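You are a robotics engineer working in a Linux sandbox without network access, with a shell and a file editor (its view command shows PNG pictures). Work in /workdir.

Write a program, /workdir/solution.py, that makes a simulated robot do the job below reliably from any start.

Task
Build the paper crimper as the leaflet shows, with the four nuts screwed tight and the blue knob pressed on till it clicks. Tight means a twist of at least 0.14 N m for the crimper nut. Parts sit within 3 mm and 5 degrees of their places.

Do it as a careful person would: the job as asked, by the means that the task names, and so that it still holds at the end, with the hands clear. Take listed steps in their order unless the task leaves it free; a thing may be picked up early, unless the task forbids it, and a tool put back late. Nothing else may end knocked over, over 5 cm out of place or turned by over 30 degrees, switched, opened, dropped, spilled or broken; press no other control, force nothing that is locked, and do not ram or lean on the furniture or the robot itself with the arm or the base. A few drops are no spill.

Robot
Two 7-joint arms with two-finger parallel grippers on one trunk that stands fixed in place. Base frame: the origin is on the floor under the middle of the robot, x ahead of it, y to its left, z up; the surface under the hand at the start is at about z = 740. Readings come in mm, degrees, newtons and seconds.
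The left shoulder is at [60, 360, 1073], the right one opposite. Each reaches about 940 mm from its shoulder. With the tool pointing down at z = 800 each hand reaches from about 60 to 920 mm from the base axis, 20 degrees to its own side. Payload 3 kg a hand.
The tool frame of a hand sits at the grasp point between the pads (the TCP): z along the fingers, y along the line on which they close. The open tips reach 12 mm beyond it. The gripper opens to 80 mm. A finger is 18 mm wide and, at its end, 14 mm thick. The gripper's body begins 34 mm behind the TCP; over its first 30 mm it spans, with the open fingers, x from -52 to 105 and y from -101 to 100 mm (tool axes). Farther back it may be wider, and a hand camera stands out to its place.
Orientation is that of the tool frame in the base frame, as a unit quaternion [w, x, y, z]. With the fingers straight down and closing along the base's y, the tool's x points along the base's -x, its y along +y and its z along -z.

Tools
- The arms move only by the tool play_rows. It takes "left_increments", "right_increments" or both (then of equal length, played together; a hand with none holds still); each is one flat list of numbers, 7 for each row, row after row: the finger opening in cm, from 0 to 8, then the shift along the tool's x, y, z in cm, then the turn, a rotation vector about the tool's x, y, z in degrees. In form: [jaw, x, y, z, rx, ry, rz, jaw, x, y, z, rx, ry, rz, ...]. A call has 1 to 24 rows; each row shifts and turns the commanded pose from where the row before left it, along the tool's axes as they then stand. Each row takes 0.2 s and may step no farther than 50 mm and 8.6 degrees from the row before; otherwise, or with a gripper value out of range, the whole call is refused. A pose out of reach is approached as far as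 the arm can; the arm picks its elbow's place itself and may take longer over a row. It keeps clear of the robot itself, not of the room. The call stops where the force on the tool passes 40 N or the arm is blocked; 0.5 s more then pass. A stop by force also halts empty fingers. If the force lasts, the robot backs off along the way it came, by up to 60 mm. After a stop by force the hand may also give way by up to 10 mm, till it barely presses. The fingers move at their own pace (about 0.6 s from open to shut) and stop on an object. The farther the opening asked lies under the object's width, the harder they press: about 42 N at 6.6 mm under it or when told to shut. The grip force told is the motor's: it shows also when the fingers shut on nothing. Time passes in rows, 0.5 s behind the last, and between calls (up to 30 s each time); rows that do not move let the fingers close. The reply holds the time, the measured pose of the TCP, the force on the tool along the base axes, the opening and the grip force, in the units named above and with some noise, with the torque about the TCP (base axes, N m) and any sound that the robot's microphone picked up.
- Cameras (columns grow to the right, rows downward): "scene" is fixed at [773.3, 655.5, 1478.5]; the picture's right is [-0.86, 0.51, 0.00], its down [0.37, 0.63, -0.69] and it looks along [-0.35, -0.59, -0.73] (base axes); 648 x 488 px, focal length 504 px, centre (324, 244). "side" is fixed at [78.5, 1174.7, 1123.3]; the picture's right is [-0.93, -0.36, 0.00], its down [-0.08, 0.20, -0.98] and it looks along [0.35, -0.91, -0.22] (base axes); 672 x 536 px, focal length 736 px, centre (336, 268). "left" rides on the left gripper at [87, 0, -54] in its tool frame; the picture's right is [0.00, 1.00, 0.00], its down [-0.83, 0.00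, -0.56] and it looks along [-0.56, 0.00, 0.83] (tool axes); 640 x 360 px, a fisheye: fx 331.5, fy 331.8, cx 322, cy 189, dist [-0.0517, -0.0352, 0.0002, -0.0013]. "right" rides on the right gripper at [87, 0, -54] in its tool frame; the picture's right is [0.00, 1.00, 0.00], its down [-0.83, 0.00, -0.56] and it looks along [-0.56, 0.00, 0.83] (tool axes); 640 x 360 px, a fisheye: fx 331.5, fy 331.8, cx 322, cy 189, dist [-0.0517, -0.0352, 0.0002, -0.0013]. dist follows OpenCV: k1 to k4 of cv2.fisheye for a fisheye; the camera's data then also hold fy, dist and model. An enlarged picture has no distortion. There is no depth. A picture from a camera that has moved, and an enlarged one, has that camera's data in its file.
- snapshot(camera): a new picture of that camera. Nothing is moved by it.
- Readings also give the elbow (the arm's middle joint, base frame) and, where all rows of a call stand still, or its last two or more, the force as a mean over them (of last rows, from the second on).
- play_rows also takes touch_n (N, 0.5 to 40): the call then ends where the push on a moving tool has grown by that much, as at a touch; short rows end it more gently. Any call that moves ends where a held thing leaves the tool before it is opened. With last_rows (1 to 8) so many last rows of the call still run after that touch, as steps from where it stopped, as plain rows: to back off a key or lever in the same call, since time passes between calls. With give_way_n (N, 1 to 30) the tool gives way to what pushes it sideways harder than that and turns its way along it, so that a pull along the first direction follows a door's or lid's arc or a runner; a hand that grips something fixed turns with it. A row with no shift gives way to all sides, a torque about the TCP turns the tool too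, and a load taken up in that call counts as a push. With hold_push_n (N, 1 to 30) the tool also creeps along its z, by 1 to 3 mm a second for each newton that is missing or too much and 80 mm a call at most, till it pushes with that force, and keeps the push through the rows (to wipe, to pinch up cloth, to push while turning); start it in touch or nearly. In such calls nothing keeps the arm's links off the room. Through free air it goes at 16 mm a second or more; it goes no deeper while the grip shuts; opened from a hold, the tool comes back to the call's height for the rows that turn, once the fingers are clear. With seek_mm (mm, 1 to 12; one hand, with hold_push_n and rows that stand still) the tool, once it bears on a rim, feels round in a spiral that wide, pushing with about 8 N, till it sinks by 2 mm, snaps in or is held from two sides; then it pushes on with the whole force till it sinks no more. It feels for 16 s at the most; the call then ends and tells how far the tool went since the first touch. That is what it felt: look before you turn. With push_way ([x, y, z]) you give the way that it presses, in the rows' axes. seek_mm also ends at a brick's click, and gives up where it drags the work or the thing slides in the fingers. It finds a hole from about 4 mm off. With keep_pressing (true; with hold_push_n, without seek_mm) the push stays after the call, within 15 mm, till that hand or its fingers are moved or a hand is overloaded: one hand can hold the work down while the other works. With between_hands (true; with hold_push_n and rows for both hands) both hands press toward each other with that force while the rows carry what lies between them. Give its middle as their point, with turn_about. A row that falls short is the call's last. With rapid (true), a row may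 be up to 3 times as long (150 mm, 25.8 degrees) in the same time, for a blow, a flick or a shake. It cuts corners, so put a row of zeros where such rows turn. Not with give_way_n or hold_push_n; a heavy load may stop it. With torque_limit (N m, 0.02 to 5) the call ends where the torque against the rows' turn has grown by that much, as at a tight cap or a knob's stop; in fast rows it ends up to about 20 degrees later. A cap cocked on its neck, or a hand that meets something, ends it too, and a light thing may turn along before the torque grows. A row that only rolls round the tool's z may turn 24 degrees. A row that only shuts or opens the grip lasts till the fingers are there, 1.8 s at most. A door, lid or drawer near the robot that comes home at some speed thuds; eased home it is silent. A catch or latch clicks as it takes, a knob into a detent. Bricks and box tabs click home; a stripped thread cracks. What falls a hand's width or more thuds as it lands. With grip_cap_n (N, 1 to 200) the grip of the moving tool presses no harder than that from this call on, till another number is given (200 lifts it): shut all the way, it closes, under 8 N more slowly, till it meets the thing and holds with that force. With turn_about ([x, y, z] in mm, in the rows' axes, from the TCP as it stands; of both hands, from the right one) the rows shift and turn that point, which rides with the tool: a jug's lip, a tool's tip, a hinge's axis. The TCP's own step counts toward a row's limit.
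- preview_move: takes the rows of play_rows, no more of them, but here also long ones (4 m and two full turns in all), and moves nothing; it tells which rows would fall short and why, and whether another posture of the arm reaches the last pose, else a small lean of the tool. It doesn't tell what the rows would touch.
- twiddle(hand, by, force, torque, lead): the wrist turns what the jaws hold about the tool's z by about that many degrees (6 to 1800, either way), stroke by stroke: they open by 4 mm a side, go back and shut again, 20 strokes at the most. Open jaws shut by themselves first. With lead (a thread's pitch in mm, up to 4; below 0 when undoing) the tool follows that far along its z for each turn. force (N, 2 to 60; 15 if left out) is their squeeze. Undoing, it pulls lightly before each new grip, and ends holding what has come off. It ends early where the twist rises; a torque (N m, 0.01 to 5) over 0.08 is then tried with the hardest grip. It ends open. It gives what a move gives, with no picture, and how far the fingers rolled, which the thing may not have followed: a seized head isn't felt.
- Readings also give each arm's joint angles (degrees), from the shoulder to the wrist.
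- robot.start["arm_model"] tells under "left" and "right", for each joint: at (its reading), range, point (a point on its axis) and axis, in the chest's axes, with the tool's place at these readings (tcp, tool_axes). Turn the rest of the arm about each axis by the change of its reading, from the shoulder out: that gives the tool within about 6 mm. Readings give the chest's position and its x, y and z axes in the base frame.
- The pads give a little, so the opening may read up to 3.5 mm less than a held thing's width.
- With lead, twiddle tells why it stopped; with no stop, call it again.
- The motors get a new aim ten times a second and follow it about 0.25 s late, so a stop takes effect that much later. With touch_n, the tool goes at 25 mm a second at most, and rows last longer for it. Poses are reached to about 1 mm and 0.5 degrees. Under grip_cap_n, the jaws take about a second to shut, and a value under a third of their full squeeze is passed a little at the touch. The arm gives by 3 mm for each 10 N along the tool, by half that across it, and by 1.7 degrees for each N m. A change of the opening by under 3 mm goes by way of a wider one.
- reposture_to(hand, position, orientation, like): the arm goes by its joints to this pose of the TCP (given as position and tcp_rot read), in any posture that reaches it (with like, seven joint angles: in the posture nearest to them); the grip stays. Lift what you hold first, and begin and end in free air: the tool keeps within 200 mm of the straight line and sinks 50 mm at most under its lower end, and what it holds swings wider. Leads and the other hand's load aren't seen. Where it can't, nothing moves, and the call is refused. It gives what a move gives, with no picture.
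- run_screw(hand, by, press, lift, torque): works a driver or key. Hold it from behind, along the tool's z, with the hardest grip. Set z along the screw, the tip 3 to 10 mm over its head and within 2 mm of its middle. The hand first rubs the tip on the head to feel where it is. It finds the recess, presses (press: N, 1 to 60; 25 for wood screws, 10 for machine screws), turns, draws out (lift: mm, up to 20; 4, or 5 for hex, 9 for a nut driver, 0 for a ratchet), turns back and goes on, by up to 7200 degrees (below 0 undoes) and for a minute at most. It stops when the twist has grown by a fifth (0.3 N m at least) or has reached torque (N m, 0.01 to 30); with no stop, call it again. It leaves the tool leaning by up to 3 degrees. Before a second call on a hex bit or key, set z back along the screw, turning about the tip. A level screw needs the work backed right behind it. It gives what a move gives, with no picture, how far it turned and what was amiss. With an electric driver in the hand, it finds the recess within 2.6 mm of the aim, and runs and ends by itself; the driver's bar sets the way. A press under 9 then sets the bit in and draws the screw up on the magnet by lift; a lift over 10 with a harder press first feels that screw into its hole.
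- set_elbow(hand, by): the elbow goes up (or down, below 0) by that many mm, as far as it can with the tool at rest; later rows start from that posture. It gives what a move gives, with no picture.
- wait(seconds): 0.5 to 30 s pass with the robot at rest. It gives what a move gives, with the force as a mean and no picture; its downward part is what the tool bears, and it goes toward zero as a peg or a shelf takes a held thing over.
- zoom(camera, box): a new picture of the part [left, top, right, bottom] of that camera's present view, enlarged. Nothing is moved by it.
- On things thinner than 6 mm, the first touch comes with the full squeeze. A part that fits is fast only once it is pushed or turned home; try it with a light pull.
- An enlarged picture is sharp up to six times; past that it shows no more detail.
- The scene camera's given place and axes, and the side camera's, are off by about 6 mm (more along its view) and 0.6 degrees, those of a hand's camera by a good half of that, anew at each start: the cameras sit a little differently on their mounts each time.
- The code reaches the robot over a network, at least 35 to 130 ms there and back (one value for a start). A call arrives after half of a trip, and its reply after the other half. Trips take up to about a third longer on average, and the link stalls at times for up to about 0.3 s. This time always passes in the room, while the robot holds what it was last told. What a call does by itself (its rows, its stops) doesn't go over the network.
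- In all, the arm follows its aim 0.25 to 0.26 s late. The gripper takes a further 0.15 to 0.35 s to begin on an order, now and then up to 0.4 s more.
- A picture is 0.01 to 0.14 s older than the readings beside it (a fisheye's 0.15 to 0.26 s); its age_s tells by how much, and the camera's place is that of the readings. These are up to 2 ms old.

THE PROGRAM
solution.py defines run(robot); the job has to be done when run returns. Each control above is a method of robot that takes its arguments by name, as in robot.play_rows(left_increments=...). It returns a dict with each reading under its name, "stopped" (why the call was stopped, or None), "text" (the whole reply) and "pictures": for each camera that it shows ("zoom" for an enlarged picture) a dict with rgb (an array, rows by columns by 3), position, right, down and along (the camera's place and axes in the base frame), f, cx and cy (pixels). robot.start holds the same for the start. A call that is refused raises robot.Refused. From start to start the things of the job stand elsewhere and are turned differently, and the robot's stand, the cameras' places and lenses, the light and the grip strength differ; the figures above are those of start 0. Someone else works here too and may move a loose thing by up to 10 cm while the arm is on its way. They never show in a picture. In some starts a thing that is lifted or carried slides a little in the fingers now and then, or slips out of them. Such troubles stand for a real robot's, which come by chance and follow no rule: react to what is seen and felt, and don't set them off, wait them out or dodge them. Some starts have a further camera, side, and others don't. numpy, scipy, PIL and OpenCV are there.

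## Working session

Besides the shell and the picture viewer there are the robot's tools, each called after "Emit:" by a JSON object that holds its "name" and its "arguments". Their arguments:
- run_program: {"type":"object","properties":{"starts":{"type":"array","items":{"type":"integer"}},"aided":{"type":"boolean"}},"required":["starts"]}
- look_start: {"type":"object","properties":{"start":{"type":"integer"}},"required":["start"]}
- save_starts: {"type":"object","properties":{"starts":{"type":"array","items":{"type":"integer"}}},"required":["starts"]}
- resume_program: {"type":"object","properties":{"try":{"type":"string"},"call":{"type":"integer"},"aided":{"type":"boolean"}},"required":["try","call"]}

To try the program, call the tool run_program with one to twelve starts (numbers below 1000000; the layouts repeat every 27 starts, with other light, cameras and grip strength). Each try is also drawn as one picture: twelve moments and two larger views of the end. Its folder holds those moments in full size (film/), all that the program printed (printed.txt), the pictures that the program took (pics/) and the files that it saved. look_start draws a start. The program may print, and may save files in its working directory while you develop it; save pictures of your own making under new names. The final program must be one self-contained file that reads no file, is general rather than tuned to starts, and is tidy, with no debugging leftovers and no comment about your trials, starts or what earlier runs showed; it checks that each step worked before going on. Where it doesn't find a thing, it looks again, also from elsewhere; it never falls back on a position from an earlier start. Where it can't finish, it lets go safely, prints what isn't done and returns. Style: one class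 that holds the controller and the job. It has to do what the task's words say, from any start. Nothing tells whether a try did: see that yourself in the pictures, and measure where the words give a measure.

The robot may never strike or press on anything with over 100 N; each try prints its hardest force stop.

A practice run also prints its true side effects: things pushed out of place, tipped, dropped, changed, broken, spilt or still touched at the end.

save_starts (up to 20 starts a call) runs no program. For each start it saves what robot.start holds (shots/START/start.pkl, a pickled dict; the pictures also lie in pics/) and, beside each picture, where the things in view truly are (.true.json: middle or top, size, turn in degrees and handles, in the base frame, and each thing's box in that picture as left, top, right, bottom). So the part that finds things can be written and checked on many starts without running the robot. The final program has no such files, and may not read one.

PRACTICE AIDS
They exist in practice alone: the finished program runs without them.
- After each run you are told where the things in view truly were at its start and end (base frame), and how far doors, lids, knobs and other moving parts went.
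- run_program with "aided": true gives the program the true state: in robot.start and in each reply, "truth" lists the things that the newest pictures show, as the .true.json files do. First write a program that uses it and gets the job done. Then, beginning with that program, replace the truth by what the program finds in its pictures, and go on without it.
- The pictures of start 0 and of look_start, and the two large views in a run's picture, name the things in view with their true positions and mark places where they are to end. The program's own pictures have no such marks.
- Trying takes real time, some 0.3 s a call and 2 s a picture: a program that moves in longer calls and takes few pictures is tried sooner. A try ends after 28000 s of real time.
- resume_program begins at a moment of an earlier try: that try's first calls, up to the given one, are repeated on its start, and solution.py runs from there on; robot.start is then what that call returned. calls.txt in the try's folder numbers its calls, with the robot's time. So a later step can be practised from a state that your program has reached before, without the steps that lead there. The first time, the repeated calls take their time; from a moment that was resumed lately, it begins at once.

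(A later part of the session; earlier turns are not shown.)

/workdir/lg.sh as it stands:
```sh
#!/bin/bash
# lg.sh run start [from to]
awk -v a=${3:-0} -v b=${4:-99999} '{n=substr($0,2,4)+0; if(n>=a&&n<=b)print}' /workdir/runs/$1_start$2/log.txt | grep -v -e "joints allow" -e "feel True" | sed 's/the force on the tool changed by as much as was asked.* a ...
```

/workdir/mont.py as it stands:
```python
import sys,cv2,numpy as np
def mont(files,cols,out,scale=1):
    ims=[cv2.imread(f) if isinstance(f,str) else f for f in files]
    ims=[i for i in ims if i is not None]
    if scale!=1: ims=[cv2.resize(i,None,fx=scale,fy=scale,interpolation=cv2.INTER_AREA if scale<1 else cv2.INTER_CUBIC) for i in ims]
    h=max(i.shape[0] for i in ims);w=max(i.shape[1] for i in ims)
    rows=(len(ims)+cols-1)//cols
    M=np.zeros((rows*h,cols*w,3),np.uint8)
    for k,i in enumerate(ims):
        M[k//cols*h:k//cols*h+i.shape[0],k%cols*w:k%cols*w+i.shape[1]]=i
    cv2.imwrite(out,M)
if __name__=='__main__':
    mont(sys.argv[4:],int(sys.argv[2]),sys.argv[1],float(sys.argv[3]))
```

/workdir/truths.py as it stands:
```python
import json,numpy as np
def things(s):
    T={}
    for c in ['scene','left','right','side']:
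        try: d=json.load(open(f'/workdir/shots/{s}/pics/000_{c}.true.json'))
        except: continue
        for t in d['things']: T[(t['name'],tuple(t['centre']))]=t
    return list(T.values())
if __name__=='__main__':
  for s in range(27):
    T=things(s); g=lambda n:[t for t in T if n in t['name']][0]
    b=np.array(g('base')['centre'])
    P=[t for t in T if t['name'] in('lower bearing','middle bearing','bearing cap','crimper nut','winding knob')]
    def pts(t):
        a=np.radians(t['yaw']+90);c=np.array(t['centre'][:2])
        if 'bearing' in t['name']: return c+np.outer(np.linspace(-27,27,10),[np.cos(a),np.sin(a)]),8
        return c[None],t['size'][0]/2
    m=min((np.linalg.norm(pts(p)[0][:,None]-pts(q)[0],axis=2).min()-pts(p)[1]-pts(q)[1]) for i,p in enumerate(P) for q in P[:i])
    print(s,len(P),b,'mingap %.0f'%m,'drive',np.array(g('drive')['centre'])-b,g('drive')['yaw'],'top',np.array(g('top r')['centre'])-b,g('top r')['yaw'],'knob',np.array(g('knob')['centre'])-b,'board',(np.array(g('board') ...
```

```bash
cd /workdir && cat dev.py rp.py fake.py
```

```text
# ================================================================ development harness
import time as _time, traceback as _tb, pickle as _pk
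np.set_printoptions(precision=1, suppress=True, linewidth=200)
_LOG = open("log.txt", "w")
_NAMES = {NUT: "crimper nut", KNOB: "winding knob", BASE: "crimper base"}
class _Proxy:
    def __init__(s, r):
        s.r, s.start, s.Refused, s.t, s.n, s.truth = r, r.start, r.Refused, 0, 0, r.start.get("truth", [])
    def log(s, *a):
        print(f"[{s.n:4d} {s.t:6.1f}]", *a, file=_LOG, flush=True)
    def __getattr__(s, name):
        f = getattr(s.r, name)
        def call(**k):
            s.n += 1
            try: r = f(**k)
            except s.Refused as e:
                s.log("   REFUSED", name, str(e)[:300]); raise
            s.t = r.get("t", s.t)
            if r.get("truth"): s.truth = r["truth"]
            tx = r["text"]
            if name == "preview_move" and "fall short" in tx: s.log("   preview", list(k)[0][:5], tx[:260].replace("\n", " | "))
            if r.get("stopped"):
                h = [x for x in HANDS if x + "_increments" in k or k.get("hand") == x][0]
                s.log("   stopped:", str(r["stopped"])[:70], "at", np.array(r[h + "_position"]), "F", np.array(r[h + "_force"]))
            extra = [l for l in tx.split("\n") if l and not l.startswith(("t:", "left_", "right_", "chest", "truth", "left joints", "right joints", "stopped in row"))]
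            if name not in ("preview_move", "zoom", "snapshot") and extra and not (r.get("stopped") and len(extra) == 1): s.log("   text", name, " | ".join(extra)[:400])
            return r
        return call

def _draw(v, kind, frame, name):
    im = np.exp(v.features @ inv(FEATURE_MIX * np.float32([SHADING.get(kind, 1), 1, 1]))) - 15
    im = cv2.resize(np.uint8(np.clip(im, 0, 255))[:, :, ::-1], None, fx=2, fy=2).copy()
    px, ac, sh = outline(MODELS[kind], v, frame[None])
    for p, a in zip(px[0][sh[0]], ac[0][sh[0]]):
        t = a[::-1] * (1, -1) * 1.2
        cv2.line(im, tuple(map(int, (p + .5 - t) * 32 - 8)), tuple(map(int, (p + .5 + t) * 32 - 8)), (0, 255, 0), 1, cv2.LINE_AA, 4)
    cv2.imwrite(name, im, [cv2.IMWRITE_JPEG_QUALITY, 85])

_lying_pose = lying_pose
class Dev(CrimperBuilder):
    def log(s, *a): s.robot.log(*a)
    def true(s, kind, p):
        c = [t for t in s.robot.truth if t["name"] == _NAMES.get(kind, kind)]
        if not c: return ""
        t = min(c, key=lambda t: norm(np.array(t["centre"]) - p))
        return f"| err {p - t['centre']} tyaw {t['yaw']} ttilt {t.get('tilt')}"
    def show(s, kind, f):
        p = apply(f, (0, 0, 49 if kind == BASE else -13 if kind == DRIVE else 0))
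        return f"{f[:3, 3]} head {heading(f):.1f} lean {lean_of(f[:3, 2]):.1f} {s.true(kind, p)}"
    def picture(s, hand, points=None):
        p = super().picture(hand, points); s.last_pic = p
        s.shots = getattr(s, "shots", [])[-3:] + [dict(pic={k: v for k, v in p.items() if k != "rgb"}, png=cv2.imencode(".png", p["rgb"])[1], tool=s.tool(hand), hand=hand, mount=s.mount[hand], gap=s.gap(hand))]
        return p
    def measure(s, hand, kind, guess, spread, axes=np.eye(4), hidden=()):
        f = super().measure(hand, kind, guess, spread, axes, hidden)
        s.log(f"  measure {hand} {kind} sc {f.score:.2f} d {f.frame[:3, 3] - guess[:3, 3]} r {rotation_vector(f.frame @ inv(guess))} ->", s.show(kind, f.frame))
        _draw(f.view, kind, f.frame, f"m{s.robot.n:04d}.jpg")
        _pk.dump(dict(n=s.robot.n, pic={k: v for k, v in s.last_pic.items() if k != "rgb"}, png=cv2.imencode(".png", s.last_pic["rgb"])[1], hand=hand, kind=kind, guess=guess, spread=spread, axes=axes, hidden=hidden,
                      tool=f.view.tool, mount=s.mount[hand], gap=s.gap(hand), frame=f.frame, truth=s.robot.truth), open(f"m{s.robot.n:04d}.pkl", "wb")) if KEEP else None
        return f
    def calibrate(s, hand):
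        super().calibrate(hand)
        d = inv(MOUNT) @ s.mount[hand]
        s.log("calibrated", hand, d[:3, 3], np.round(rotation_vector(d) * 10), "base", s.show(BASE, s.base))
    def survey(s):
        s.log("survey"); super().survey()
        s.log("surveyed base", s.show(BASE, s.base), "board", s.board[:3, 3], "leaflet", s.leaflet[:3, 3])
        for k in s.missing_kinds(): s.log("  sightings", k, "; ".join(f"{x.frame[0, 3]:.0f},{x.frame[1, 3]:.0f} {s.promise(x):.2f}" for x in sorted(s.sightings, key=lambda x: -s.promise(x)) if x.kind == k and s.promise(x) > .45))
    def inspect(s, x):
        global lying_pose
        def spy(kind, views, patch, sight, ground):
            if KEEP: _pk.dump(dict(kind=kind, shots=s.shots, patch=patch, sight=sight, ground=ground, truth=s.robot.truth, board=s.board), open(f"i{s.robot.n:04d}.pkl", "wb"))
            f = _lying_pose(kind, views, patch, sight, ground)
            if f is not None: s.log(f"   lying score {fit(kind, views, f, (1, 1, 1, 1, 1, 1), search=False).score:.2f} off {norm(np.cross(f[:3, 3] - patch[:3, 3], sight)):.1f}")
            return f
        lying_pose = spy
        f = super().inspect(x)
        s.log(f" inspect {x.kind} {x.frame[:2, 3]} sc {x.score:.2f} ->", None if f is None else s.show(x.kind, f))
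        return f
    def choose(s, options):
        t0 = _time.process_time(); p = super().choose(options)
        if p is None: s.log(f" choose none {_time.process_time() - t0:.1f}s")
        else:
            h, g, f = p; tool = f @ inv(h.part)
            s.log(f" choose {h.hand} w {h.width:.0f} cost {h.cost:.2f} pick {tool_coordinates(h.hand, h.tool)} place {tool_coordinates(h.hand, tool)} {'seat' if g.seat else 'SPOT'} {_time.process_time() - t0:.1f}s")
        return p
    def feel(s, hand, goal, force=TOUCH):
        ok = super().feel(hand, goal, force)
        s.log(f"   feel {ok} off {s.tool(hand)[:3, 3] - goal[:3, 3]} rot {rotation_vector(s.tool(hand) @ inv(goal))} F {np.array(s.state[hand + '_force'])}")
        return ok
    def height_in(s, hand, seat):
        h = super().height_in(hand, seat); s.log(f"  height_in {h:.1f}"); return h
    def pick(s, hold):
        super().pick(hold); s.log(f" picked gap {s.gap(hold.hand)}")
    def let_go(s):
        s.log(f" let_go gap {s.gap(s.held.hand)} part", s.show(s.held.kind, s.tool(s.held.hand) @ s.held.part)); super().let_go()
    def tighten(s, seat):
        if SKIP_TIGHTEN and sum(x.done for x in s.seats if x.kind == NUT) >= SKIP_TIGHTEN - 1: return
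        super().tighten(seat)
    def persist(s, step, *a):
        def logged(*a):
            s.log("STEP", step.__name__, (a[0][0] if isinstance(a[0], list) else a[0]).kind if a else "", f"cpu {_time.process_time():.0f} wall {_time.time() - _T0:.0f}")
            try: return step(*a)
            except (RuntimeError, s.robot.Refused) as e:
                s.log("SETBACK", e); s.setbacks = getattr(s, "setbacks", 0) + 1
                if s.setbacks > MAX_SETBACKS: raise KeyboardInterrupt
                raise
        if s.robot.t > MAX_T: raise KeyboardInterrupt
        return super().persist(logged, *a)

_T0 = _time.time()
def run(robot):
    d = Dev(_Proxy(robot))
    try: d.build()
    except KeyboardInterrupt: print("dev stop")
    except Exception:
        d.log(_tb.format_exc()); print(_tb.format_exc()[-600:])
    print("setbacks", getattr(d, "setbacks", 0), "done", sum(x.done for x in d.seats), "t", d.robot.t)
"""Offline replay of logged measurements."""
import pickle,glob,os,time,sys,json
exec(''.join(open(f).read() for f in sorted(glob.glob('/workdir/src/[1-8]*.py'))))
from mont import mont
np.set_printoptions(precision=1,suppress=True,linewidth=200)
NAMES={NUT:"crimper nut",KNOB:"winding knob",BASE:"crimper base"}
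class M(CrimperBuilder):
    def __init__(s,f):
        s.m=m=SimpleNamespace(**pickle.load(open(f,'rb'))); s.f=f
        s.pic=dict(m.pic,rgb=cv2.imdecode(m.png,1)); s.mount={m.hand:m.mount}
    def tool(s,h): return s.m.tool
    def gap(s,h): return s.m.gap
    def picture(s,h,points=None): return s.pic
    def redo(s,guess=None,spread=None):
        m=s.m; return s.measure(m.hand,m.kind,m.guess if guess is None else guess,m.spread if spread is None else spread,m.axes,m.hidden)
    def err(s,frame):
        m=s.m; p=apply(frame,(0,0,49 if m.kind==BASE else -13 if m.kind==DRIVE else 0))
        c=[t for t in m.truth if t['name']==NAMES.get(m.kind,m.kind)]
        if not c: return np.full(3,np.nan),{}
        t=min(c,key=lambda t:norm(t['centre']-p)); return p-t['centre'],t
def draw(v,kind,frame,txt='',size=500,rgb=None):
    im=np.exp(v.features@inv(FEATURE_MIX*np.float32([SHADING.get(kind,1),1,1])))-15
    im=np.uint8(255*(np.clip(im,0,255)/255)**.6*(.6+.4*v.open[...,None]))[:,:,::-1]
    k=size/max(im.shape[:2]); im=cv2.resize(im,None,fx=k,fy=k).copy()
    px,ac,sh=outline(MODELS[kind],v,frame[None])
    for p,a in zip(px[0][sh[0]],ac[0][sh[0]]):
        t=a[::-1]*(1,-1)*2
        cv2.line(im,tuple(map(int,((p+.5)*k-t)*16-8)),tuple(map(int,((p+.5)*k+t)*16-8)),(0,255,0),1,cv2.LINE_AA,4)
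    cv2.putText(im,txt,(3,14),0,0.45,(255,255,255),1,cv2.LINE_AA)
    return im
class Pics(CrimperBuilder):
    """Pictures of a run, as views."""
    def __init__(s,d):
        s.d=d; s.mount={}; s.off={}
        for f in sorted(glob.glob(d+'/m*.pkl')):
            m=pickle.load(open(f,'rb')); s.mount[m['hand']]=m['mount']; s.off[m['hand']]=m['pic']['position']-(m['tool']@MOUNT)[:3,3]; s.truth=m['truth']
    def load_pic(s,name,hand,gap=80):
        s.pic=json.load(open(f'{s.d}/pics/{name}.json')); s.pic['rgb']=cv2.imread(f'{s.d}/pics/{name}.png')[:,:,::-1].copy()
        R=(camera_of(s.pic)@inv(MOUNT))[:3,:3]; s.T=pose(R,s.pic['position']-R@MOUNT[:3,3]-s.off[hand]); s.g=gap; return s.pic
    def tool(s,h): return s.T
    def gap(s,h): return s.g
    def picture(s,h,points=None): return s.pic
"""Offline dry run of planning and control flow: ideal arms, true poses."""
import sys,os,glob,time,pickle
os.makedirs('/tmp/fake',exist_ok=True); os.chdir('/tmp/fake'); sys.path.insert(0,'/workdir')
from truths import things
exec(''.join(open(f).read() for f in sorted(glob.glob('/workdir/src/[1-8]*.py'))))
KEEP=False; SKIP_TIGHTEN=0; MAX_SETBACKS=8; MAX_T=1e9
exec(open('/workdir/dev.py').read())
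KIND={'crimper nut':NUT,'winding knob':KNOB,**{k:k for k in BEARINGS+ROLLERS}}
class Robot:
    class Refused(Exception): pass
    def __init__(s,n):
        s.start=pickle.load(open(f'/workdir/shots/{n}/start.pkl','rb')); s.s=dict(s.start); s.s['text']=''
    def play_rows(s,**k):
        s.s=dict(s.s)
        for h in HANDS:
            if h+'_increments' in k:
                T=pose(Rotation.from_quat(np.roll(s.s[h+'_tcp_rot'],-1)).as_matrix(),s.s[h+'_position'])
                rows=np.reshape(k[h+'_increments'],(-1,7)); assert 1<=len(rows)<=24
                for r in rows:
                    if norm(r[1:4])>5 or norm(r[4:])>8.6: raise s.Refused(str(r))
                    T=T@shift(*r[1:4]*10)@turn(*r[4:])
                s.s[h+'_position']=list(T[:3,3]); s.s[h+'_tcp_rot']=list(np.roll(Rotation.from_matrix(T[:3,:3]).as_quat(),1))
                s.s[h+'_finger_gap']=max(r[0]*10,s.width if r[0]==0 else 0)
                s.s['t']+=0.5+len(rows)*0.2
                s.s['text']='heard: snap' if k.get('touch_n',0)>10 else ''
        return s.s
    def preview_move(s,**k): return dict(s.s,text='ok')
    def twiddle(s,**k): return dict(s.s,text='rose to the torque')
def truth_frame(t):
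    k=KIND[t['name']]; c=np.array(t['centre'])
    if k in BEARINGS: return shift(*c)@turn(z=t['yaw']+90)@turn(x=t['tilt'])
    if k in ROLLERS: return shift(*c+(0,13*(k==DRIVE),0))@turn(x=-90)
    return shift(*c)@turn(z=t['yaw'])@turn(x=t['tilt'])
class Fake(Dev):
    def survey(s):
        s.log('survey')
        if s.base is not None: return
        T=things(s.n); g=lambda n:[t for t in T if n in t['name']][0]
        s.base=shift(*g('base')['centre'][:2],749); s.board=s.base.copy(); s.leaflet=shift(s.base[0,3]+168,g('leaflet')['centre'][1],740)
        s.parts=[SimpleNamespace(kind=KIND[t['name']],frame=truth_frame(t)) for t in T if t['name'] in KIND]
        s.sightings=[SimpleNamespace(kind=p.kind,frame=shift(*p.frame[:2,3],762)@turn(z=heading(p.frame) if p.kind not in ROLLERS else 90),score=.9) for p in s.parts]
    def calibrate(s,hand):
        s.level[hand]=749; middle=apply(s.base,(0,0,POST_TOP)); ahead = azimuth(hand, middle)
        for distance, twist, swing, aside in CALIBRATION_STOPS:
            stop = facing(middle, distance, ahead + twist, apply(turn(z=ahead), swing), 27) @ shift(y=aside)
            if s.reaches(hand,[stop]): s.travel(hand,stop)
            else: s.log('cal stop unreachable',hand,distance,twist)
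    def measure(s,hand,kind,guess,spread,axes=np.eye(4),hidden=()):
        return SimpleNamespace(frame=guess.copy(),score=.8,view=SimpleNamespace(tool=s.tool(hand)))
    def inspect(s,x):
        kind=x.kind; span = max(HALF[kind]) + 18 + 20 * (kind in ROLLERS)
        hand,stops=s.viewpoints(x.frame[:3,3],span,s.misses_at(x))
        if hand is None: s.log('NO VIEWPOINT'); return None
        for st in stops: s.travel(hand,st)
        s.cur=min((p for p in s.parts if p.kind==kind),key=lambda p:apart(p.frame,x.frame))
        s.log(' inspect',kind,s.cur.frame[:3,3],'lean',round(lean_of(s.cur.frame[:3,2])),hand)
        return s.cur.frame.copy()
    def pick(s,hold): s.robot.r.width=hold.width; super().pick(hold)
    def let_go(s): s.cur.frame=s.tool(s.held.hand)@s.held.part; super().let_go()
    def put_down(s,frame):
        super().put_down(frame); f=frame; s.spots+=1
        s.cur.frame=f
        if s.cur.kind not in ROLLERS and lean_of(f[:3,2])<25: s.cur.frame=shift(*f[:2,3],749+HALF[s.cur.kind][2])@turn(z=heading(f))
for n in map(int,sys.argv[1:]):
    _LOG=open(f'/tmp/fake/log{n}.txt','w')
    d=Fake(_Proxy(Robot(n))); d.n=n; d.spots=0; t0=time.time()
    try: d.build()
    except KeyboardInterrupt: pass
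    print(n,'setbacks',getattr(d,'setbacks',0),'done',sum(x.done for x in d.seats),'spots',d.spots,'t',round(d.robot.t),'calls',d.robot.n,'cpu',round(time.time()-t0))
```

```bash
cd /workdir && for s in 0 22 12 8; do echo "=== $s"; grep -n -e SETBACK -e STEP runs/015_start$s/log.txt | cut -c1-140 | tail -22; done
```

```text
=== 0
117:[ 282  321.2] STEP confirm middle bearing cpu 52 wall 546
120:[ 284  323.2] STEP add_part top roller cpu 52 wall 550
148:[ 334  377.4] STEP confirm top roller cpu 58 wall 641
151:[ 336  379.4] STEP add_part bearing cap cpu 59 wall 646
168:[ 374  426.9] STEP confirm bearing cap cpu 63 wall 723
171:[ 376  428.9] STEP add_part bearing cap cpu 63 wall 726
186:[ 410  464.7] STEP confirm bearing cap cpu 66 wall 778
189:[ 412  466.6] STEP add_part nut cpu 66 wall 782
214:[ 457  511.3] STEP tighten nut cpu 73 wall 867
318:[ 538  659.5] SETBACK a nut does not get tight
319:[ 538  659.5] STEP tighten nut cpu 78 wall 1124
432:[ 622  742.8] SETBACK a nut does not get tight
433:[ 622  742.8] STEP tighten nut cpu 82 wall 1230
546:[ 706  825.2] SETBACK a nut does not get tight
563:[ 737  848.7] STEP tighten nut cpu 95 wall 1376
676:[ 822  941.6] SETBACK a nut does not get tight
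677:[ 822  941.6] STEP tighten nut cpu 99 wall 1493
790:[ 906 1025.3] SETBACK a nut does not get tight
809:[ 938 1050.6] STEP tighten nut cpu 115 wall 1658
922:[1023 1147.0] SETBACK a nut does not get tight
923:[1023 1147.0] STEP tighten nut cpu 120 wall 1782
1036:[1107 1230.1] SETBACK a nut does not get tight
=== 22
119:[ 268  307.5] STEP confirm middle bearing cpu 49 wall 540
122:[ 270  309.2] STEP add_part top roller cpu 49 wall 544
139:[ 306  350.4] STEP confirm top roller cpu 54 wall 610
142:[ 308  352.3] STEP add_part bearing cap cpu 55 wall 614
158:[ 344  393.5] STEP confirm bearing cap cpu 58 wall 676
161:[ 346  394.6] STEP add_part bearing cap cpu 59 wall 679
176:[ 380  432.8] STEP confirm bearing cap cpu 62 wall 738
179:[ 382  434.8] STEP add_part nut cpu 63 wall 742
197:[ 418  469.6] STEP tighten nut cpu 68 wall 810
301:[ 498  610.7] SETBACK a nut does not get tight
302:[ 498  610.7] STEP tighten nut cpu 75 wall 1061
415:[ 582  689.3] SETBACK a nut does not get tight
416:[ 582  689.3] STEP tighten nut cpu 80 wall 1167
529:[ 666  767.5] SETBACK a nut does not get tight
546:[ 696  789.9] STEP tighten nut cpu 93 wall 1312
659:[ 781  879.0] SETBACK a nut does not get tight
660:[ 781  879.0] STEP tighten nut cpu 97 wall 1429
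773:[ 865  956.6] SETBACK a nut does not get tight
792:[ 895  980.5] STEP tighten nut cpu 112 wall 1593
905:[ 980 1069.8] SETBACK a nut does not get tight
906:[ 980 1069.8] STEP tighten nut cpu 116 wall 1716
1019:[1064 1147.8] SETBACK a nut does not get tight
=== 12
164:[ 340  393.2] SETBACK the top roller does not go into its place
169:[ 347  403.5] STEP add_part top roller cpu 62 wall 719
186:[ 390  451.4] STEP confirm top roller cpu 70 wall 796
189:[ 392  453.4] STEP add_part bearing cap cpu 70 wall 800
204:[ 425  491.6] STEP confirm bearing cap cpu 74 wall 861
207:[ 427  493.4] STEP add_part bearing cap cpu 74 wall 865
214:[ 443  511.9] SETBACK the right hand was stopped on its way: stopped in row 1 (right hand): the arm was blocked (forearm on something ou
215:[ 443  511.9] STEP add_part bearing cap cpu 77 wall 892
257:[ 479  554.1] STEP confirm bearing cap cpu 80 wall 963
261:[ 481  555.2] STEP add_part nut cpu 81 wall 966
264:[ 482  560.4] SETBACK the right hand was stopped on its way: stopped in row 19 (right hand): the arm was blocked (forearm on something o
265:[ 482  560.4] STEP add_part nut cpu 81 wall 970
321:[ 526  608.0] STEP tighten nut cpu 87 wall 1072
393:[ 573  911.0] STEP add_part nut cpu 91 wall 1788
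436:[ 610  950.6] STEP tighten nut cpu 96 wall 1854
552:[ 691 1094.4] SETBACK a nut does not get tight
553:[ 691 1094.4] STEP tighten nut cpu 100 wall 2192
673:[ 775 1176.0] SETBACK a nut does not get tight
674:[ 775 1176.0] STEP tighten nut cpu 105 wall 2315
794:[ 859 1257.2] SETBACK a nut does not get tight
821:[ 887 1278.7] STEP tighten nut cpu 122 wall 2479
942:[ 972 1373.0] SETBACK a nut does not get tight
=== 8
110:[ 257  288.4] SETBACK the middle bearing is not held as it should be
111:[ 257  288.4] STEP add_part middle bearing cpu 48 wall 514
126:[ 291  324.6] STEP confirm middle bearing cpu 52 wall 578
129:[ 293  326.6] STEP add_part top roller cpu 52 wall 582
165:[ 355  390.2] SETBACK the top roller does not go into its place
170:[ 362  400.8] STEP add_part top roller cpu 60 wall 708
187:[ 408  455.0] STEP confirm top roller cpu 66 wall 788
190:[ 410  457.2] STEP add_part bearing cap cpu 67 wall 792
207:[ 445  494.4] STEP confirm bearing cap cpu 70 wall 859
210:[ 447  496.1] STEP add_part bearing cap cpu 71 wall 862
226:[ 482  530.4] STEP confirm bearing cap cpu 74 wall 931
229:[ 484  531.6] STEP add_part nut cpu 74 wall 935
245:[ 518  569.0] STEP tighten nut cpu 80 wall 1007
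315:[ 576  842.4] SETBACK a nut does not get tight
316:[ 576  842.4] STEP tighten nut cpu 85 wall 1532
401:[ 632  900.9] SETBACK a nut does not get tight
402:[ 632  900.9] STEP tighten nut cpu 89 wall 1621
487:[ 688  959.8] SETBACK a nut does not get tight
498:[ 710  977.1] STEP tighten nut cpu 104 wall 1746
583:[ 766 1046.0] SETBACK a nut does not get tight
584:[ 766 1046.0] STEP tighten nut cpu 108 wall 1841
669:[ 822 1104.6] SETBACK a nut does not get tight
```

```bash
cd /workdir && ./lg.sh 015 0 435 500 | cut -c1-220; echo ....; ./lg.sh 015 8 518 580 | grep -v "feel F" | cut -c1-260
```

```text
[ 437 493.9] measure right base sc 0.59 d [0.2 0.1 0. ] r [-0. 0. 0.3] -> [547.8 -79.8 749.1] head 0.2 lean 0.0 | err [-0.2 0.2 0.1] tyaw -90.0 ttilt 0
[ 438 493.9] measure right nut sc 0.50 d [-0.1 0.1 -1. ] r [-0.4 0.3 -0. ] -> [ 521.5 -142.4 875.3] head -0.1 lean 0.5 | err [-0.5 -1.4 1.3] tyaw 172.0 ttilt 1
[ 443 498.9] stopped: stopped in row 2 (right hand): the force on the tool changed by as muc at [ 522.7 -142.1 863.9] F [-0.4 -1.1 0.2]
[ 443 498.9] feel False off [-0.1 0.4 12.8] rot [-0.1 0.3 -0.3] F [-0.4 -1.1 0.2]
[ 447 501.2] measure right base sc 0.55 d [0.2 0.1 0. ] r [-0. -0. -0.] -> [548. -79.7 749.1] head 0.2 lean 0.0 | err [0. 0.3 0.1] tyaw -90.0 ttilt 0
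[ 448 501.2] measure right nut sc 0.57 d [ 0.3 0.6 -0.4] r [ 0.4 -0.2 0. ] -> [ 524.1 -141.2 873.1] head 0.4 lean 0.3 | err [ 0.1 -0.2 1.1] tyaw 172.0 ttilt 1
[ 453 506.8] stopped: stopped in row 4 (right hand): the force on the tool changed by as muc at [ 523.2 -143.6 856. ] F [-3. -0.9 -0.6]
[ 453 506.8] feel False off [ 0.6 -0.6 4.5] rot [ 0.1 0.2 -0.1] F [-3. -0.9 -0.6]
[ 454 508.0] stopped: stopped in row 2 (right hand): the force on the tool changed by as muc at [ 523. -143.7 853.6] F [-0.7 -0.3 -0.4]
[ 454 508.0] feel False off [-0.2 -0.1 2.1] rot [ 0. -0. 0.1] F [-0.7 -0.3 -0.4]
[ 454 508.0] let_go gap 19.5 part [ 523.5 -142.5 844.7] head 0.2 lean 0.3 | err [-0.5 -0.5 0.7] tyaw 172.0 ttilt 0
[ 457 511.3] STEP tighten nut cpu 73 wall 867
[ 461 515.0] measure right base sc 0.53 d [ 0.3 -0.3 -0.1] r [-0. -0. 0.2] -> [548.3 -79.9 749. ] head 0.3 lean 0.0 | err [ 0.3 0.1 -0. ] tyaw -90.0 ttilt 0
[ 462 515.0] measure right nut sc 0.67 d [-0.9 0.2 5.9] r [-0.1 -0.8 -0. ] -> [ 522.8 -141.9 845. ] head 0.3 lean 0.8 | err [-1.2 0.1 1. ] tyaw 172.0 ttilt 0
[ 462 515.0] height_in 7.4
[ 466 586.1] text twiddle fingers rolled: 1020.0 | strokes: 7
[ 467 588.1] text play_rows right hand out of reach, approached as far as the arm can: row 5 (row 5: joint 2, 7 at its end (1 is at the shoulder); short by 2.0 mm and 3.0 degrees)
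[ 468 588.9] text play_rows right hand out of reach, approached as far as the arm can: row 1 (row 1: joint 2, 7 at its end (1 is at the shoulder); short by 1.0 mm and 8.0 degrees)
[ 470 589.7] measure right base sc 0.59 d [-0.1 0. 0.1] r [ 0. -0. -0.2] -> [548.3 -79.9 749.2] head 0.1 lean 0.0 | err [0.3 0.1 0.2] tyaw -90.0 ttilt 0
[ 471 589.7] measure right nut sc 0.70 d [0.7 0.7 3.6] r [-0.3 0.4 -0. ] -> [ 524.1 -141.2 842.7] head 0.1 lean 0.5 | err [1.1 0.8 1.7] tyaw -135.0 ttilt 0
[ 471 589.7] height_in 5.1
[ 472 591.3] text play_rows right hand out of reach, approached as far as the arm can: row 1 (row 1: joint 2, 7 at its end (1 is at the shoulder); short by 2.0 mm and 8.0 degrees)
[ 473 592.1] text play_rows right hand out of reach, approached as far as the arm can: row 1 (row 1: joint 2, 7 at its end (1 is at the shoulder); short by 1.0 mm and 8.0 degrees)
[ 474 592.9] text play_rows right hand out of reach, approached as far as the arm can: row 1 (row 1: joint 2, 7 at its end (1 is at the shoulder); short by 2.0 mm and 8.0 degrees)
[ 475 593.6] text play_rows right hand out of reach, approached as far as the arm can: row 1 (row 1: joint 2, 7 at its end (1 is at the shoulder); short by 1.0 mm and 8.0 degrees)
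[ 476 594.4] text play_rows right hand out of reach, approached as far as the arm can: row 1 (row 1: joint 2, 7 at its end (1 is at the shoulder); short by 3.0 mm and 8.0 degrees)
[ 477 595.2] text play_rows right hand out of reach, approached as far as the arm can: row 1 (row 1: joint 2, 7 at its end (1 is at the shoulder); short by 2.0 mm and 8.0 degrees)
[ 478 598.8] stopped: the jaws are shut, and hold nothing at [ 522.4 -146.4 899.7] F [-0.4 0.4 0.5]
[ 478 598.8] text twiddle fingers rolled: 0.0 | strokes: 0 | stopped: the jaws are shut, and hold nothing
[ 479 600.1] text play_rows right hand out of reach, approached as far as the arm can: row 1 (row 1: joint 2, 7 at its end (1 is at the shoulder); short by 0.0 mm and 8.0 degrees)
[ 480 600.8] text play_rows right hand out of reach, approached as far as the arm can: row 1 (row 1: joint 2, 7 at its end (1 is at the shoulder); short by 1.0 mm and 8.0 degrees)
[ 482 601.6] measure right base sc 0.60 d [-0.1 -0. 0.1] r [ 0. -0. 0.] -> [548.1 -79.9 749.2] head 0.1 lean 0.0 | err [0.1 0.1 0.2] tyaw -90.0 ttilt 0
[ 483 601.6] measure right nut sc 0.71 d [0.7 0.7 3.6] r [-0.3 0.3 -0. ] -> [ 524. -141.3 842.7] head 0.1 lean 0.4 | err [1. 0.7 1.7] tyaw -135.0 ttilt 0
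[ 483 601.6] height_in 5.1
[ 484 603.3] text play_rows right hand out of reach, approached as far as the arm can: row 1 (row 1: joint 2, 7 at its end (1 is at the shoulder); short by 1.0 mm and 8.0 degrees)
[ 485 604.1] text play_rows right hand out of reach, approached as far as the arm can: row 1 (row 1: joint 2, 7 at its end (1 is at the shoulder); short by 1.0 mm and 8.0 degrees)
[ 486 604.9] text play_rows right hand out of reach, approached as far as the arm can: row 1 (row 1: joint 2, 7 at its end (1 is at the shoulder); short by 1.0 mm and 8.0 degrees)
[ 487 605.6] text play_rows right hand out of reach, approached as far as the arm can: row 1 (row 1: joint 2, 7 at its end (1 is at the shoulder); short by 1.0 mm and 8.0 degrees)
[ 488 606.4] text play_rows right hand out of reach, approached as far as the arm can: row 1 (row 1: joint 2, 7 at its end (1 is at the shoulder); short by 2.0 mm and 8.0 degrees)
[ 489 607.2] text play_rows right hand out of reach, approached as far as the arm can: row 1 (row 1: joint 2, 7 at its end (1 is at the shoulder); short by 1.0 mm and 8.0 degrees)
[ 490 611.0] stopped: the jaws are shut, and hold nothing at [ 522.4 -146.4 899.7] F [-0.5 0.5 -0.2]
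[ 490 611.0] text twiddle fingers rolled: 0.0 | strokes: 0 | stopped: the jaws are shut, and hold nothing
[ 491 612.3] text play_rows right hand out of reach, approached as far as the arm can: row 1 (row 1: joint 2, 7 at its end (1 is at the shoulder); short by 0.0 mm and 8.0 degrees)
[ 492 613.1] text play_rows right hand out of reach, approached as far as the arm can: row 1 (row 1: joint 2, 7 at its end (1 is at the shoulder); short by 0.0 mm and 8.0 degrees)
[ 494 613.9] measure right base sc 0.60 d [-0. 0. 0.1] r [ 0. -0. -0.] -> [548.1 -79.9 749.2] head 0.1 lean 0.0 | err [0.1 0.1 0.2] tyaw -90.0 ttilt 0
[ 495 613.9] measure right nut sc 0.71 d [0.7 0.7 3.6] r [-0.2 0.3 0. ] -> [ 524. -141.3 842.7] head 0.1 lean 0.4 | err [1. 0.7 1.7] tyaw -135.0 ttilt 0
[ 495 613.9] height_in 5.1
[ 496 615.5] text play_rows right hand out of reach, approached as far as the arm can: row 1 (row 1: joint 2, 7 at its end (1 is at the shoulder); short by 1.0 mm and 8.0 degrees)
[ 497 616.3] text play_rows right hand out of reach, approached as far as the arm can: row 1 (row 1: joint 2, 7 at its end (1 is at the shoulder); short by 1.0 mm and 8.0 degrees)
[ 498 617.1] text play_rows right hand out of reach, approached as far as the arm can: row 1 (row 1: joint 2, 7 at its end (1 is at the shoulder); short by 1.0 mm and 8.0 degrees)
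[ 499 617.9] text play_rows right hand out of reach, approached as far as the arm can: row 1 (row 1: joint 2, 7 at its end (1 is at the shoulder); short by 2.0 mm and 8.0 degrees)
[ 500 618.6] text play_rows right hand out of reach, approached as far as the arm can: row 1 (row 1: joint 2, 7 at its end (1 is at the shoulder); short by 2.0 mm and 8.0 degrees)
....
[ 518 569.0] STEP tighten nut cpu 80 wall 1007
[ 521 573.3] measure left base sc 0.51 d [-0.1 -0.3 -0. ] r [0. 0. 0.3] -> [647.4 -30. 748.5] head 0.2 lean 0.0 | err [-0.6 -0. -0.5] tyaw -90.0 ttilt 0
[ 522 573.3] measure left nut sc 0.63 d [-0.9 -0. 6. ] r [ 0.1 -0.7 0. ] -> [621.3 31.8 844.5] head 0.2 lean 0.8 | err [-1.7 -0.2 0.5] tyaw -36.0 ttilt 0
[ 522 573.3] height_in 7.5
[ 526 642.6] text twiddle fingers rolled: 1150.0 | strokes: 7
[ 530 651.6] measure left base sc 0.62 d [-0.1 0.3 0. ] r [0. 0. 0.1] -> [647.3 -29.7 748.5] head 0.4 lean 0.0 | err [ 0.3 0.3 -0.5] tyaw -90.0 ttilt 0
[ 531 651.6] measure left nut sc 0.55 d [-1.2 -0.1 3. ] r [ 0. -0.8 -0. ] -> [620.8 32. 841.5] head 0.4 lean 0.8 | err [-1.2 0. 0.5] tyaw -93.0 ttilt 0
[ 531 651.6] height_in 4.5
[ 535 722.2] text twiddle fingers rolled: 1150.0 | strokes: 7
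[ 539 731.2] measure left base sc 0.58 d [-0.4 -0.3 0. ] r [0. 0. 0.2] -> [646.9 -30. 748.5] head 0.5 lean 0.0 | err [-0.1 0. -0.5] tyaw -90.0 ttilt 0
[ 540 731.2] measure left nut sc 0.53 d [-1.3 -0. 0.4] r [ 0.1 -0.8 0. ] -> [620.1 31.8 838.9] head 0.5 lean 0.8 | err [-1.9 -0.2 0.9] tyaw -25.0 ttilt 0
[ 540 731.2] height_in 1.9
[ 544 808.0] text twiddle fingers rolled: 971.0 | strokes: 7
[ 545 810.1] text play_rows left hand out of reach, approached as far as the arm can: row 5 (row 5: joint 7 at its end (1 is at the shoulder); short by 0.0 mm and 5.0 degrees)
[ 547 810.9] measure left base sc 0.64 d [-0.4 1.3 -0. ] r [ 0. 0. -0.4] -> [646.5 -28.6 748.5] head 0.1 lean 0.0 | err [-0.5 0.4 -0.5] tyaw -90.0 ttilt 0
[ 548 810.9] measure left nut sc 0.47 d [-0.2 -1.3 0.5] r [ 0.8 -0.1 0. ] -> [621.2 32. 839. ] head 0.1 lean 0.8 | err [ 0.2 -1. 1. ] tyaw -32.0 ttilt 0
[ 548 810.9] height_in 2.0
[ 549 812.5] text play_rows left hand out of reach, approached as far as the arm can: row 1 (row 1: joint 7 at its end (1 is at the shoulder); short by 3.0 mm and 7.0 degrees)
[ 550 813.2] text play_rows left hand out of reach, approached as far as the arm can: row 1 (row 1: joint 7 at its end (1 is at the shoulder); short by 4.0 mm and 7.0 degrees)
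[ 551 814.0] text play_rows left hand out of reach, approached as far as the arm can: row 1 (row 1: joint 7 at its end (1 is at the shoulder); short by 3.0 mm and 6.0 degrees)
[ 552 817.2] stopped: the jaws are shut, and hold nothing at [621.3 33.9 899.8] F [ 0.5 -0.1 -0.1]
[ 552 817.2] text twiddle fingers rolled: 0.0 | strokes: 0 | stopped: the jaws are shut, and hold nothing
[ 553 818.5] text play_rows left hand out of reach, approached as far as the arm can: row 1 (row 1: joint 7 at its end (1 is at the shoulder); short by 2.0 mm and 7.0 degrees)
[ 555 819.3] measure left base sc 0.65 d [-0.2 -0.1 -0. ] r [0. 0. 0.] -> [646.3 -28.7 748.5] head 0.1 lean 0.0 | err [-0.7 0.3 -0.5] tyaw -90.0 ttilt 0
[ 556 819.3] measure left nut sc 0.49 d [-0.2 -1.3 0.5] r [ 0.8 -0.1 -0. ] -> [621. 31.9 839. ] head 0.1 lean 0.8 | err [-0. -1.1 1. ] tyaw -32.0 ttilt 0
[ 556 819.3] height_in 2.0
[ 557 820.7] text play_rows left hand out of reach, approached as far as the arm can: row 1 (row 1: joint 7 at its end (1 is at the shoulder); short by 4.0 mm and 7.0 degrees)
[ 558 821.5] text play_rows left hand out of reach, approached as far as the arm can: row 1 (row 1: joint 7 at its end (1 is at the shoulder); short by 3.0 mm and 7.0 degrees)
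[ 559 822.2] text play_rows left hand out of reach, approached as far as the arm can: row 1 (row 1: joint 7 at its end (1 is at the shoulder); short by 4.0 mm and 6.0 degrees)
[ 560 825.8] stopped: the jaws are shut, and hold nothing at [621.3 33.9 899.8] F [0.9 0.1 0. ]
[ 560 825.8] text twiddle fingers rolled: 0.0 | strokes: 0 | stopped: the jaws are shut, and hold nothing
[ 561 827.0] text play_rows left hand out of reach, approached as far as the arm can: row 1 (row 1: joint 7 at its end (1 is at the shoulder); short by 2.0 mm and 7.0 degrees)
[ 563 827.8] measure left base sc 0.66 d [ 0.1 -0.1 -0. ] r [0. 0. 0.] -> [646.3 -28.8 748.5] head 0.2 lean 0.0 | err [-0.7 0.2 -0.5] tyaw -90.0 ttilt 0
[ 564 827.8] measure left nut sc 0.51 d [-0.1 -1.3 0.6] r [ 0.8 -0.1 -0. ] -> [621.1 31.8 839.1] head 0.2 lean 0.8 | err [ 0.1 -1.2 1.1] tyaw -32.0 ttilt 0
[ 564 827.8] height_in 2.1
[ 565 829.3] text play_rows left hand out of reach, approached as far as the arm can: row 1 (row 1: joint 7 at its end (1 is at the shoulder); short by 3.0 mm and 7.0 degrees)
[ 566 830.1] text play_rows left hand out of reach, approached as far as the arm can: row 1 (row 1: joint 7 at its end (1 is at the shoulder); short by 4.0 mm and 7.0 degrees)
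[ 567 830.8] text play_rows left hand out of reach, approached as far as the arm can: row 1 (row 1: joint 7 at its end (1 is at the shoulder); short by 4.0 mm and 6.0 degrees)
[ 568 834.1] stopped: the jaws are shut, and hold nothing at [621.3 33.9 899.8] F [-0.1 -0.3 0.9]
[ 568 834.1] text twiddle fingers rolled: 0.0 | strokes: 0 | stopped: the jaws are shut, and hold nothing
[ 569 835.4] text play_rows left hand out of reach, approached as far as the arm can: row 1 (row 1: joint 7 at its end (1 is at the shoulder); short by 2.0 mm and 7.0 degrees)
[ 571 836.1] measure left base sc 0.64 d [ 0. 0.1 -0. ] r [ 0. 0. -0.] -> [646.3 -28.7 748.5] head 0.1 lean 0.0 | err [-0.7 0.3 -0.5] tyaw -90.0 ttilt 0
[ 572 836.1] measure left nut sc 0.50 d [-0.1 -1.3 0.6] r [ 0.8 -0.2 -0. ] -> [621.1 31.9 839. ] head 0.1 lean 0.8 | err [ 0.1 -1.1 1. ] tyaw -32.0 ttilt 0
[ 572 836.1] height_in 2.1
[ 573 837.6] text play_rows left hand out of reach, approached as far as the arm can: row 1 (row 1: joint 7 at its end (1 is at the shoulder); short by 4.0 mm and 7.0 degrees)
[ 574 838.4] text play_rows left hand out of reach, approached as far as the arm can: row 1 (row 1: joint 7 at its end (1 is at the shoulder); short by 4.0 mm and 7.0 degrees)
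[ 575 839.1] text play_rows left hand out of reach, approached as far as the arm can: row 1 (row 1: joint 7 at its end (1 is at the shoulder); short by 3.0 mm and 6.0 degrees)
[ 576 842.4] stopped: the jaws are shut, and hold nothing at [621.2 33.9 899.8] F [-0.2 0.1 0.2]
[ 576 842.4] text twiddle fingers rolled: 0.0 | strokes: 0 | stopped: the jaws are shut, and hold nothing
[ 576 842.4] SETBACK a nut does not get tight
[ 576 842.4] STEP tighten nut cpu 85 wall 1532
[ 577 843.7] text play_rows left hand out of reach, approached as far as the arm can: row 1 (row 1: joint 7 at its end (1 is at the shoulder); short by 1.0 mm and 7.0 degrees)
[ 579 844.5] measure left base sc 0.64 d [-0.1 -0.1 -0. ] r [0. 0. 0.] -> [646.2 -28.8 748.5] head 0.1 lean 0.0 | err [-0.8 0.2 -0.5] tyaw -90.0 ttilt 0
[ 580 844.5] measure left nut sc 0.50 d [-0.1 -1.3 0.6] r [ 0.8 -0.1 0. ] -> [621. 31.8 839.1] head 0.1 lean 0.8 | err [-0. -1.2 1.1] tyaw -32.0 ttilt 0
[ 580 844.5] height_in 2.1
```

```bash
cd /workdir && ls runs/015_start15 | grep -v -E "^(m|i)[0-9]" ; head -c 1500 runs/015_start15/calls.txt; for s in 15 18 12 1 6 3 7; do echo "=== $s"; grep -n -e SETBACK -e blocked -e "passed 40" -e "40 N" runs/015_start$s/log.txt | cut -c1-220 | head -14; done
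```

```text
calls.txt
film
film.png
log.txt
pics
printed.txt
solution.py
1 2.1 s play_rows
2 2.9 s play_rows
3 3.8 s play_rows
4 3.9 s snapshot
5 5.5 s play_rows
6 6.3 s play_rows
7 6.5 s snapshot
8 8.2 s play_rows
9 9.7 s play_rows
10 10.5 s play_rows
11 10.6 s snapshot
12 12.2 s play_rows
13 13.0 s play_rows
14 13.8 s play_rows
15 14.0 s snapshot
16 16.3 s play_rows
17 17.2 s play_rows
18 18.0 s play_rows
19 18.1 s snapshot
20 19.9 s play_rows
21 20.7 s play_rows
22 21.5 s play_rows
23 21.6 s snapshot
24 37.4 s preview_move
25 39.2 s play_rows
26 40.0 s play_rows
27 40.2 s zoom
28 40.7 s preview_move
29 42.2 s play_rows
30 43.0 s play_rows
31 43.8 s play_rows
32 43.9 s zoom
33 44.5 s preview_move
34 46.9 s play_rows
35 47.8 s play_rows
36 47.9 s zoom
37 48.4 s preview_move
38 51.5 s play_rows
39 52.3 s play_rows
40 52.4 s zoom
41 53.0 s preview_move
42 55.0 s play_rows
43 55.8 s play_rows
44 56.7 s play_rows
45 56.8 s zoom
46 57.3 s preview_move
47 60.4 s play_rows
48 61.2 s play_rows
49 61.3 s zoom
50 61.9 s preview_move
51 64.7 s play_rows
52 65.5 s play_rows
53 65.7 s zoom
54 69.3 s play_rows
55 69.4 s preview_move
56 72.5 s play_rows
57 73.3 s play_rows
58 74.1 s play_rows
59 74.2 s zoom
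60 74.8 s preview_move
61 76.3 s play_rows
62 77.1 s play_rows
63 77.9 s play_rows
64 78.1 s zoom
65 78.7 s preview_move
66 81.1 s play_rows
67 81.9 s play_rows
68 82.0 s zoom
69 82.7 s preview_move
70 85.7 s play_rows
71 86.5 s play_rows
72 86.6 s zoom
73 87.2 s preview_move
74 89.3 s play_rows
75 90.1 s play_rows
76 90.9 s play_rows
77 91.0 s zoom
78 91.6 === 15
82:[ 191  243.2]    stopped: stopped in row 5 (right hand): the arm was blocked (forearm on somethi at [ 329.7 -352.9  947.9] F [-1.1 -1.3 -2.6]
84:[ 191  243.2] SETBACK the right hand was stopped on its way: stopped in row 5 (right hand): the arm was blocked (forearm on something outside); the commanded pose is now the measured one
86:[ 193  246.5]    stopped: stopped in row 1 (right hand): the arm was blocked (forearm on somethi at [ 325.3 -353.8  944.4] F [ 0.3 -0.1  0.5]
88:[ 193  246.5] SETBACK the right hand was stopped on its way: stopped in row 1 (right hand): the arm was blocked (forearm on something outside); the commanded pose is now the measured one
90:[ 195  249.0]    stopped: stopped in row 1 (right hand): the arm was blocked (forearm on somethi at [ 324.4 -354.7  942.8] F [-0.3  0.3 -0.2]
92:[ 195  249.0] SETBACK the right hand was stopped on its way: stopped in row 1 (right hand): the arm was blocked (forearm on something outside); the commanded pose is now the measured one
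94:[ 196  249.8]    stopped: stopped in row 2 (right hand): the arm was blocked; the commanded pose at [ 324.8 -354.5  942.8] F [ 0.2 -0.4  0.8]
97:[ 198  251.8]    stopped: stopped in row 1 (right hand): the arm was blocked (forearm on somethi at [ 324.7 -356.1  942.4] F [-0.2 -0.9  0.4]
99:[ 198  251.8] SETBACK the right hand was stopped on its way: stopped in row 1 (right hand): the arm was blocked (forearm on something outside); the commanded pose is now the measured one
101:[ 199  252.6]    stopped: stopped in row 2 (right hand): the arm was blocked (forearm on somethi at [ 325.1 -356.5  942.3] F [ 0.6 -0.6  0.3]
104:[ 201  253.6]    stopped: stopped in row 1 (right hand): the arm was blocked (forearm on somethi at [ 324.3 -357.5  941.9] F [ 0.8  0.8 -0.5]
106:[ 201  253.6] SETBACK the right hand was stopped on its way: stopped in row 1 (right hand): the arm was blocked (forearm on something outside); the commanded pose is now the measured one
108:[ 202  254.5]    stopped: stopped in row 2 (right hand): the arm was blocked; the commanded pose at [ 324.8 -360.9  942.3] F [-0.3 -0.7 -0.2]
110:[ 202  254.5] SETBACK the right hand was stopped on its way: stopped in row 2 (right hand): the arm was blocked; the commanded pose is now the measured one
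=== 18
112:[ 260  311.6]    stopped: stopped in row 9 (right hand): the arm was blocked; the commanded pose at [ 434.5 -356.4  981. ] F [-0.8  0.   0.2]
114:[ 260  311.6] SETBACK the right hand was stopped on its way: stopped in row 9 (right hand): the arm was blocked; the commanded pose is now the measured one
116:[ 261  312.4]    stopped: stopped in row 2 (right hand): the arm was blocked; the commanded pose at [ 434.4 -358.1  981.1] F [-0.2 -0.1 -0.4]
118:[ 261  312.4] SETBACK the right hand was stopped on its way: stopped in row 2 (right hand): the arm was blocked; the commanded pose is now the measured one
120:[ 262  314.2]    stopped: stopped in row 2 (right hand): the arm was blocked; the commanded pose at [ 432.1 -361.6  981.9] F [-1.2  0.2  0.1]
121:[ 262  314.2]    text play_rows the right forearm leant on something, up to 40 N | hardest press of base, trunk or arm so far: 36 N | stops so far: 3
122:[ 262  314.2] SETBACK the right hand was stopped on its way: stopped in row 2 (right hand): the arm was blocked; the commanded pose is now the measured one
129:[ 270  321.6]    stopped: stopped in row 3 (right hand): the arm was blocked (forearm on somethi at [ 319.8 -239.4 1050.2] F [-0.8  0.   0.7]
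132:[ 271  322.6]    stopped: stopped in row 3 (right hand): the arm was blocked; the commanded pose at [ 329.8 -274.4 1046.3] F [-0.6  0.6 -0.1]
134:[ 271  322.6] SETBACK the right hand was stopped on its way: stopped in row 3 (right hand): the arm was blocked; the commanded pose is now the measured one
141:[ 279  329.7]    stopped: stopped in row 3 (right hand): the arm was blocked; the commanded pose at [ 395.6 -406.8 1045.6] F [ 0.4 -0.6 -0.3]
144:[ 280  331.4]    stopped: stopped in row 2 (right hand): the arm was blocked (forearm on somethi at [ 395.6 -409.6 1044.6] F [-0.7  0.2 -0.6]
146:[ 280  331.4] SETBACK the right hand was stopped on its way: stopped in row 2 (right hand): the arm was blocked (forearm on something outside); the commanded pose is now the measured one
148:[ 281  332.6]    stopped: stopped in row 3 (right hand): the arm was blocked; the commanded pose at [ 397.7 -455.7 1028.9] F [0.3 0.5 0.4]
=== 12
164:[ 340  393.2] SETBACK the top roller does not go into its place
212:[ 443  511.9]    stopped: stopped in row 1 (right hand): the arm was blocked (forearm on somethi at [ 399.1 -483.5 1015.9] F [-0.3 -0.4 -0.3]
214:[ 443  511.9] SETBACK the right hand was stopped on its way: stopped in row 1 (right hand): the arm was blocked (forearm on something outside); the commanded pose is now the measured one
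262:[ 482  560.4]    stopped: stopped in row 19 (right hand): the arm was blocked (forearm on someth at [ 397.2 -479.  1019.7] F [-0.2  0.4  0.5]
264:[ 482  560.4] SETBACK the right hand was stopped on its way: stopped in row 19 (right hand): the arm was blocked (forearm on something outside); the commanded pose is now the measured one
552:[ 691 1094.4] SETBACK a nut does not get tight
673:[ 775 1176.0] SETBACK a nut does not get tight
794:[ 859 1257.2] SETBACK a nut does not get tight
942:[ 972 1373.0] SETBACK a nut does not get tight
=== 1
395:[ 742 1514.4]    text play_rows stops so far: 1, the hardest at 40 N
399:[ 745 1519.6]    text play_rows stops so far: 1, the hardest at 40 N
400:[ 746 1520.4]    text play_rows stops so far: 1, the hardest at 40 N
401:[ 747 1521.6]    text play_rows stops so far: 1, the hardest at 40 N
402:[ 748 1522.3]    text play_rows stops so far: 1, the hardest at 40 N
403:[ 749 1523.1]    text play_rows stops so far: 1, the hardest at 40 N
406:[ 752 1525.3]    text play_rows stops so far: 1, the hardest at 40 N
407:[ 753 1526.5]    text play_rows stops so far: 1, the hardest at 40 N
412:[ 756 1534.5]    text play_rows the right tool went since the first touch: [0.0, 2.1, 0.6] | heard: snap | stops so far: 1, the hardest at 40 N
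414:[ 757 1536.1]    text play_rows stops so far: 1, the hardest at 40 N
415:[ 758 1537.1]    text play_rows stops so far: 1, the hardest at 40 N
416:[ 759 1537.9]    text play_rows stops so far: 1, the hardest at 40 N
417:[ 760 1539.0]    text play_rows stops so far: 1, the hardest at 40 N
419:[ 761 1541.0]    text play_rows stops so far: 1, the hardest at 40 N
=== 6
250:[ 492  994.8] SETBACK a nut does not get tight
366:[ 670 1628.0] SETBACK the nut is no longer where it was
428:[ 783 1916.8]    text play_rows stops so far: 1, the hardest at 40 N
430:[ 785 1921.2]    text play_rows stops so far: 1, the hardest at 40 N
434:[ 787 1923.1]    text play_rows stops so far: 1, the hardest at 40 N
435:[ 788 1924.0]    text play_rows stops so far: 1, the hardest at 40 N
436:[ 789 1925.2]    text play_rows stops so far: 1, the hardest at 40 N
437:[ 790 1925.9]    text play_rows stops so far: 1, the hardest at 40 N
440:[ 793 1928.0]    text play_rows stops so far: 1, the hardest at 40 N
441:[ 794 1929.3]    text play_rows stops so far: 1, the hardest at 40 N
446:[ 797 1938.2]    text play_rows the right tool went since the first touch: [2.3, 13.8, 0.2] | heard: snap | stops so far: 1, the hardest at 40 N
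448:[ 798 1940.0]    text play_rows stops so far: 1, the hardest at 40 N
449:[ 799 1940.9]    text play_rows stops so far: 1, the hardest at 40 N
450:[ 800 1941.7]    text play_rows stops so far: 1, the hardest at 40 N
=== 3
139:[ 325  376.4] SETBACK the top roller has turned in the fingers
155:[ 357  420.0] SETBACK the top roller has turned in the fingers
202:[ 442  514.6] SETBACK the bearing cap has not reached its place
206:[ 444  516.2] SETBACK the bearing cap has not reached its place
210:[ 446  517.7] SETBACK the bearing cap has not reached its place
219:[ 468  553.4] SETBACK the bearing cap has not reached its place
223:[ 470  555.2] SETBACK the bearing cap has not reached its place
=== 7
133:[ 293  360.8] SETBACK the top roller has turned in the fingers
149:[ 327  406.5] SETBACK the top roller has turned in the fingers
165:[ 360  445.5] SETBACK the top roller has turned in the fingers
187:[ 418  522.0] SETBACK the top roller has turned in the fingers
203:[ 451  558.6] SETBACK the top roller has turned in the fingers
225:[ 505  633.4] SETBACK the top roller has turned in the fingers
241:[ 539  675.5] SETBACK the top roller has turned in the fingers
```

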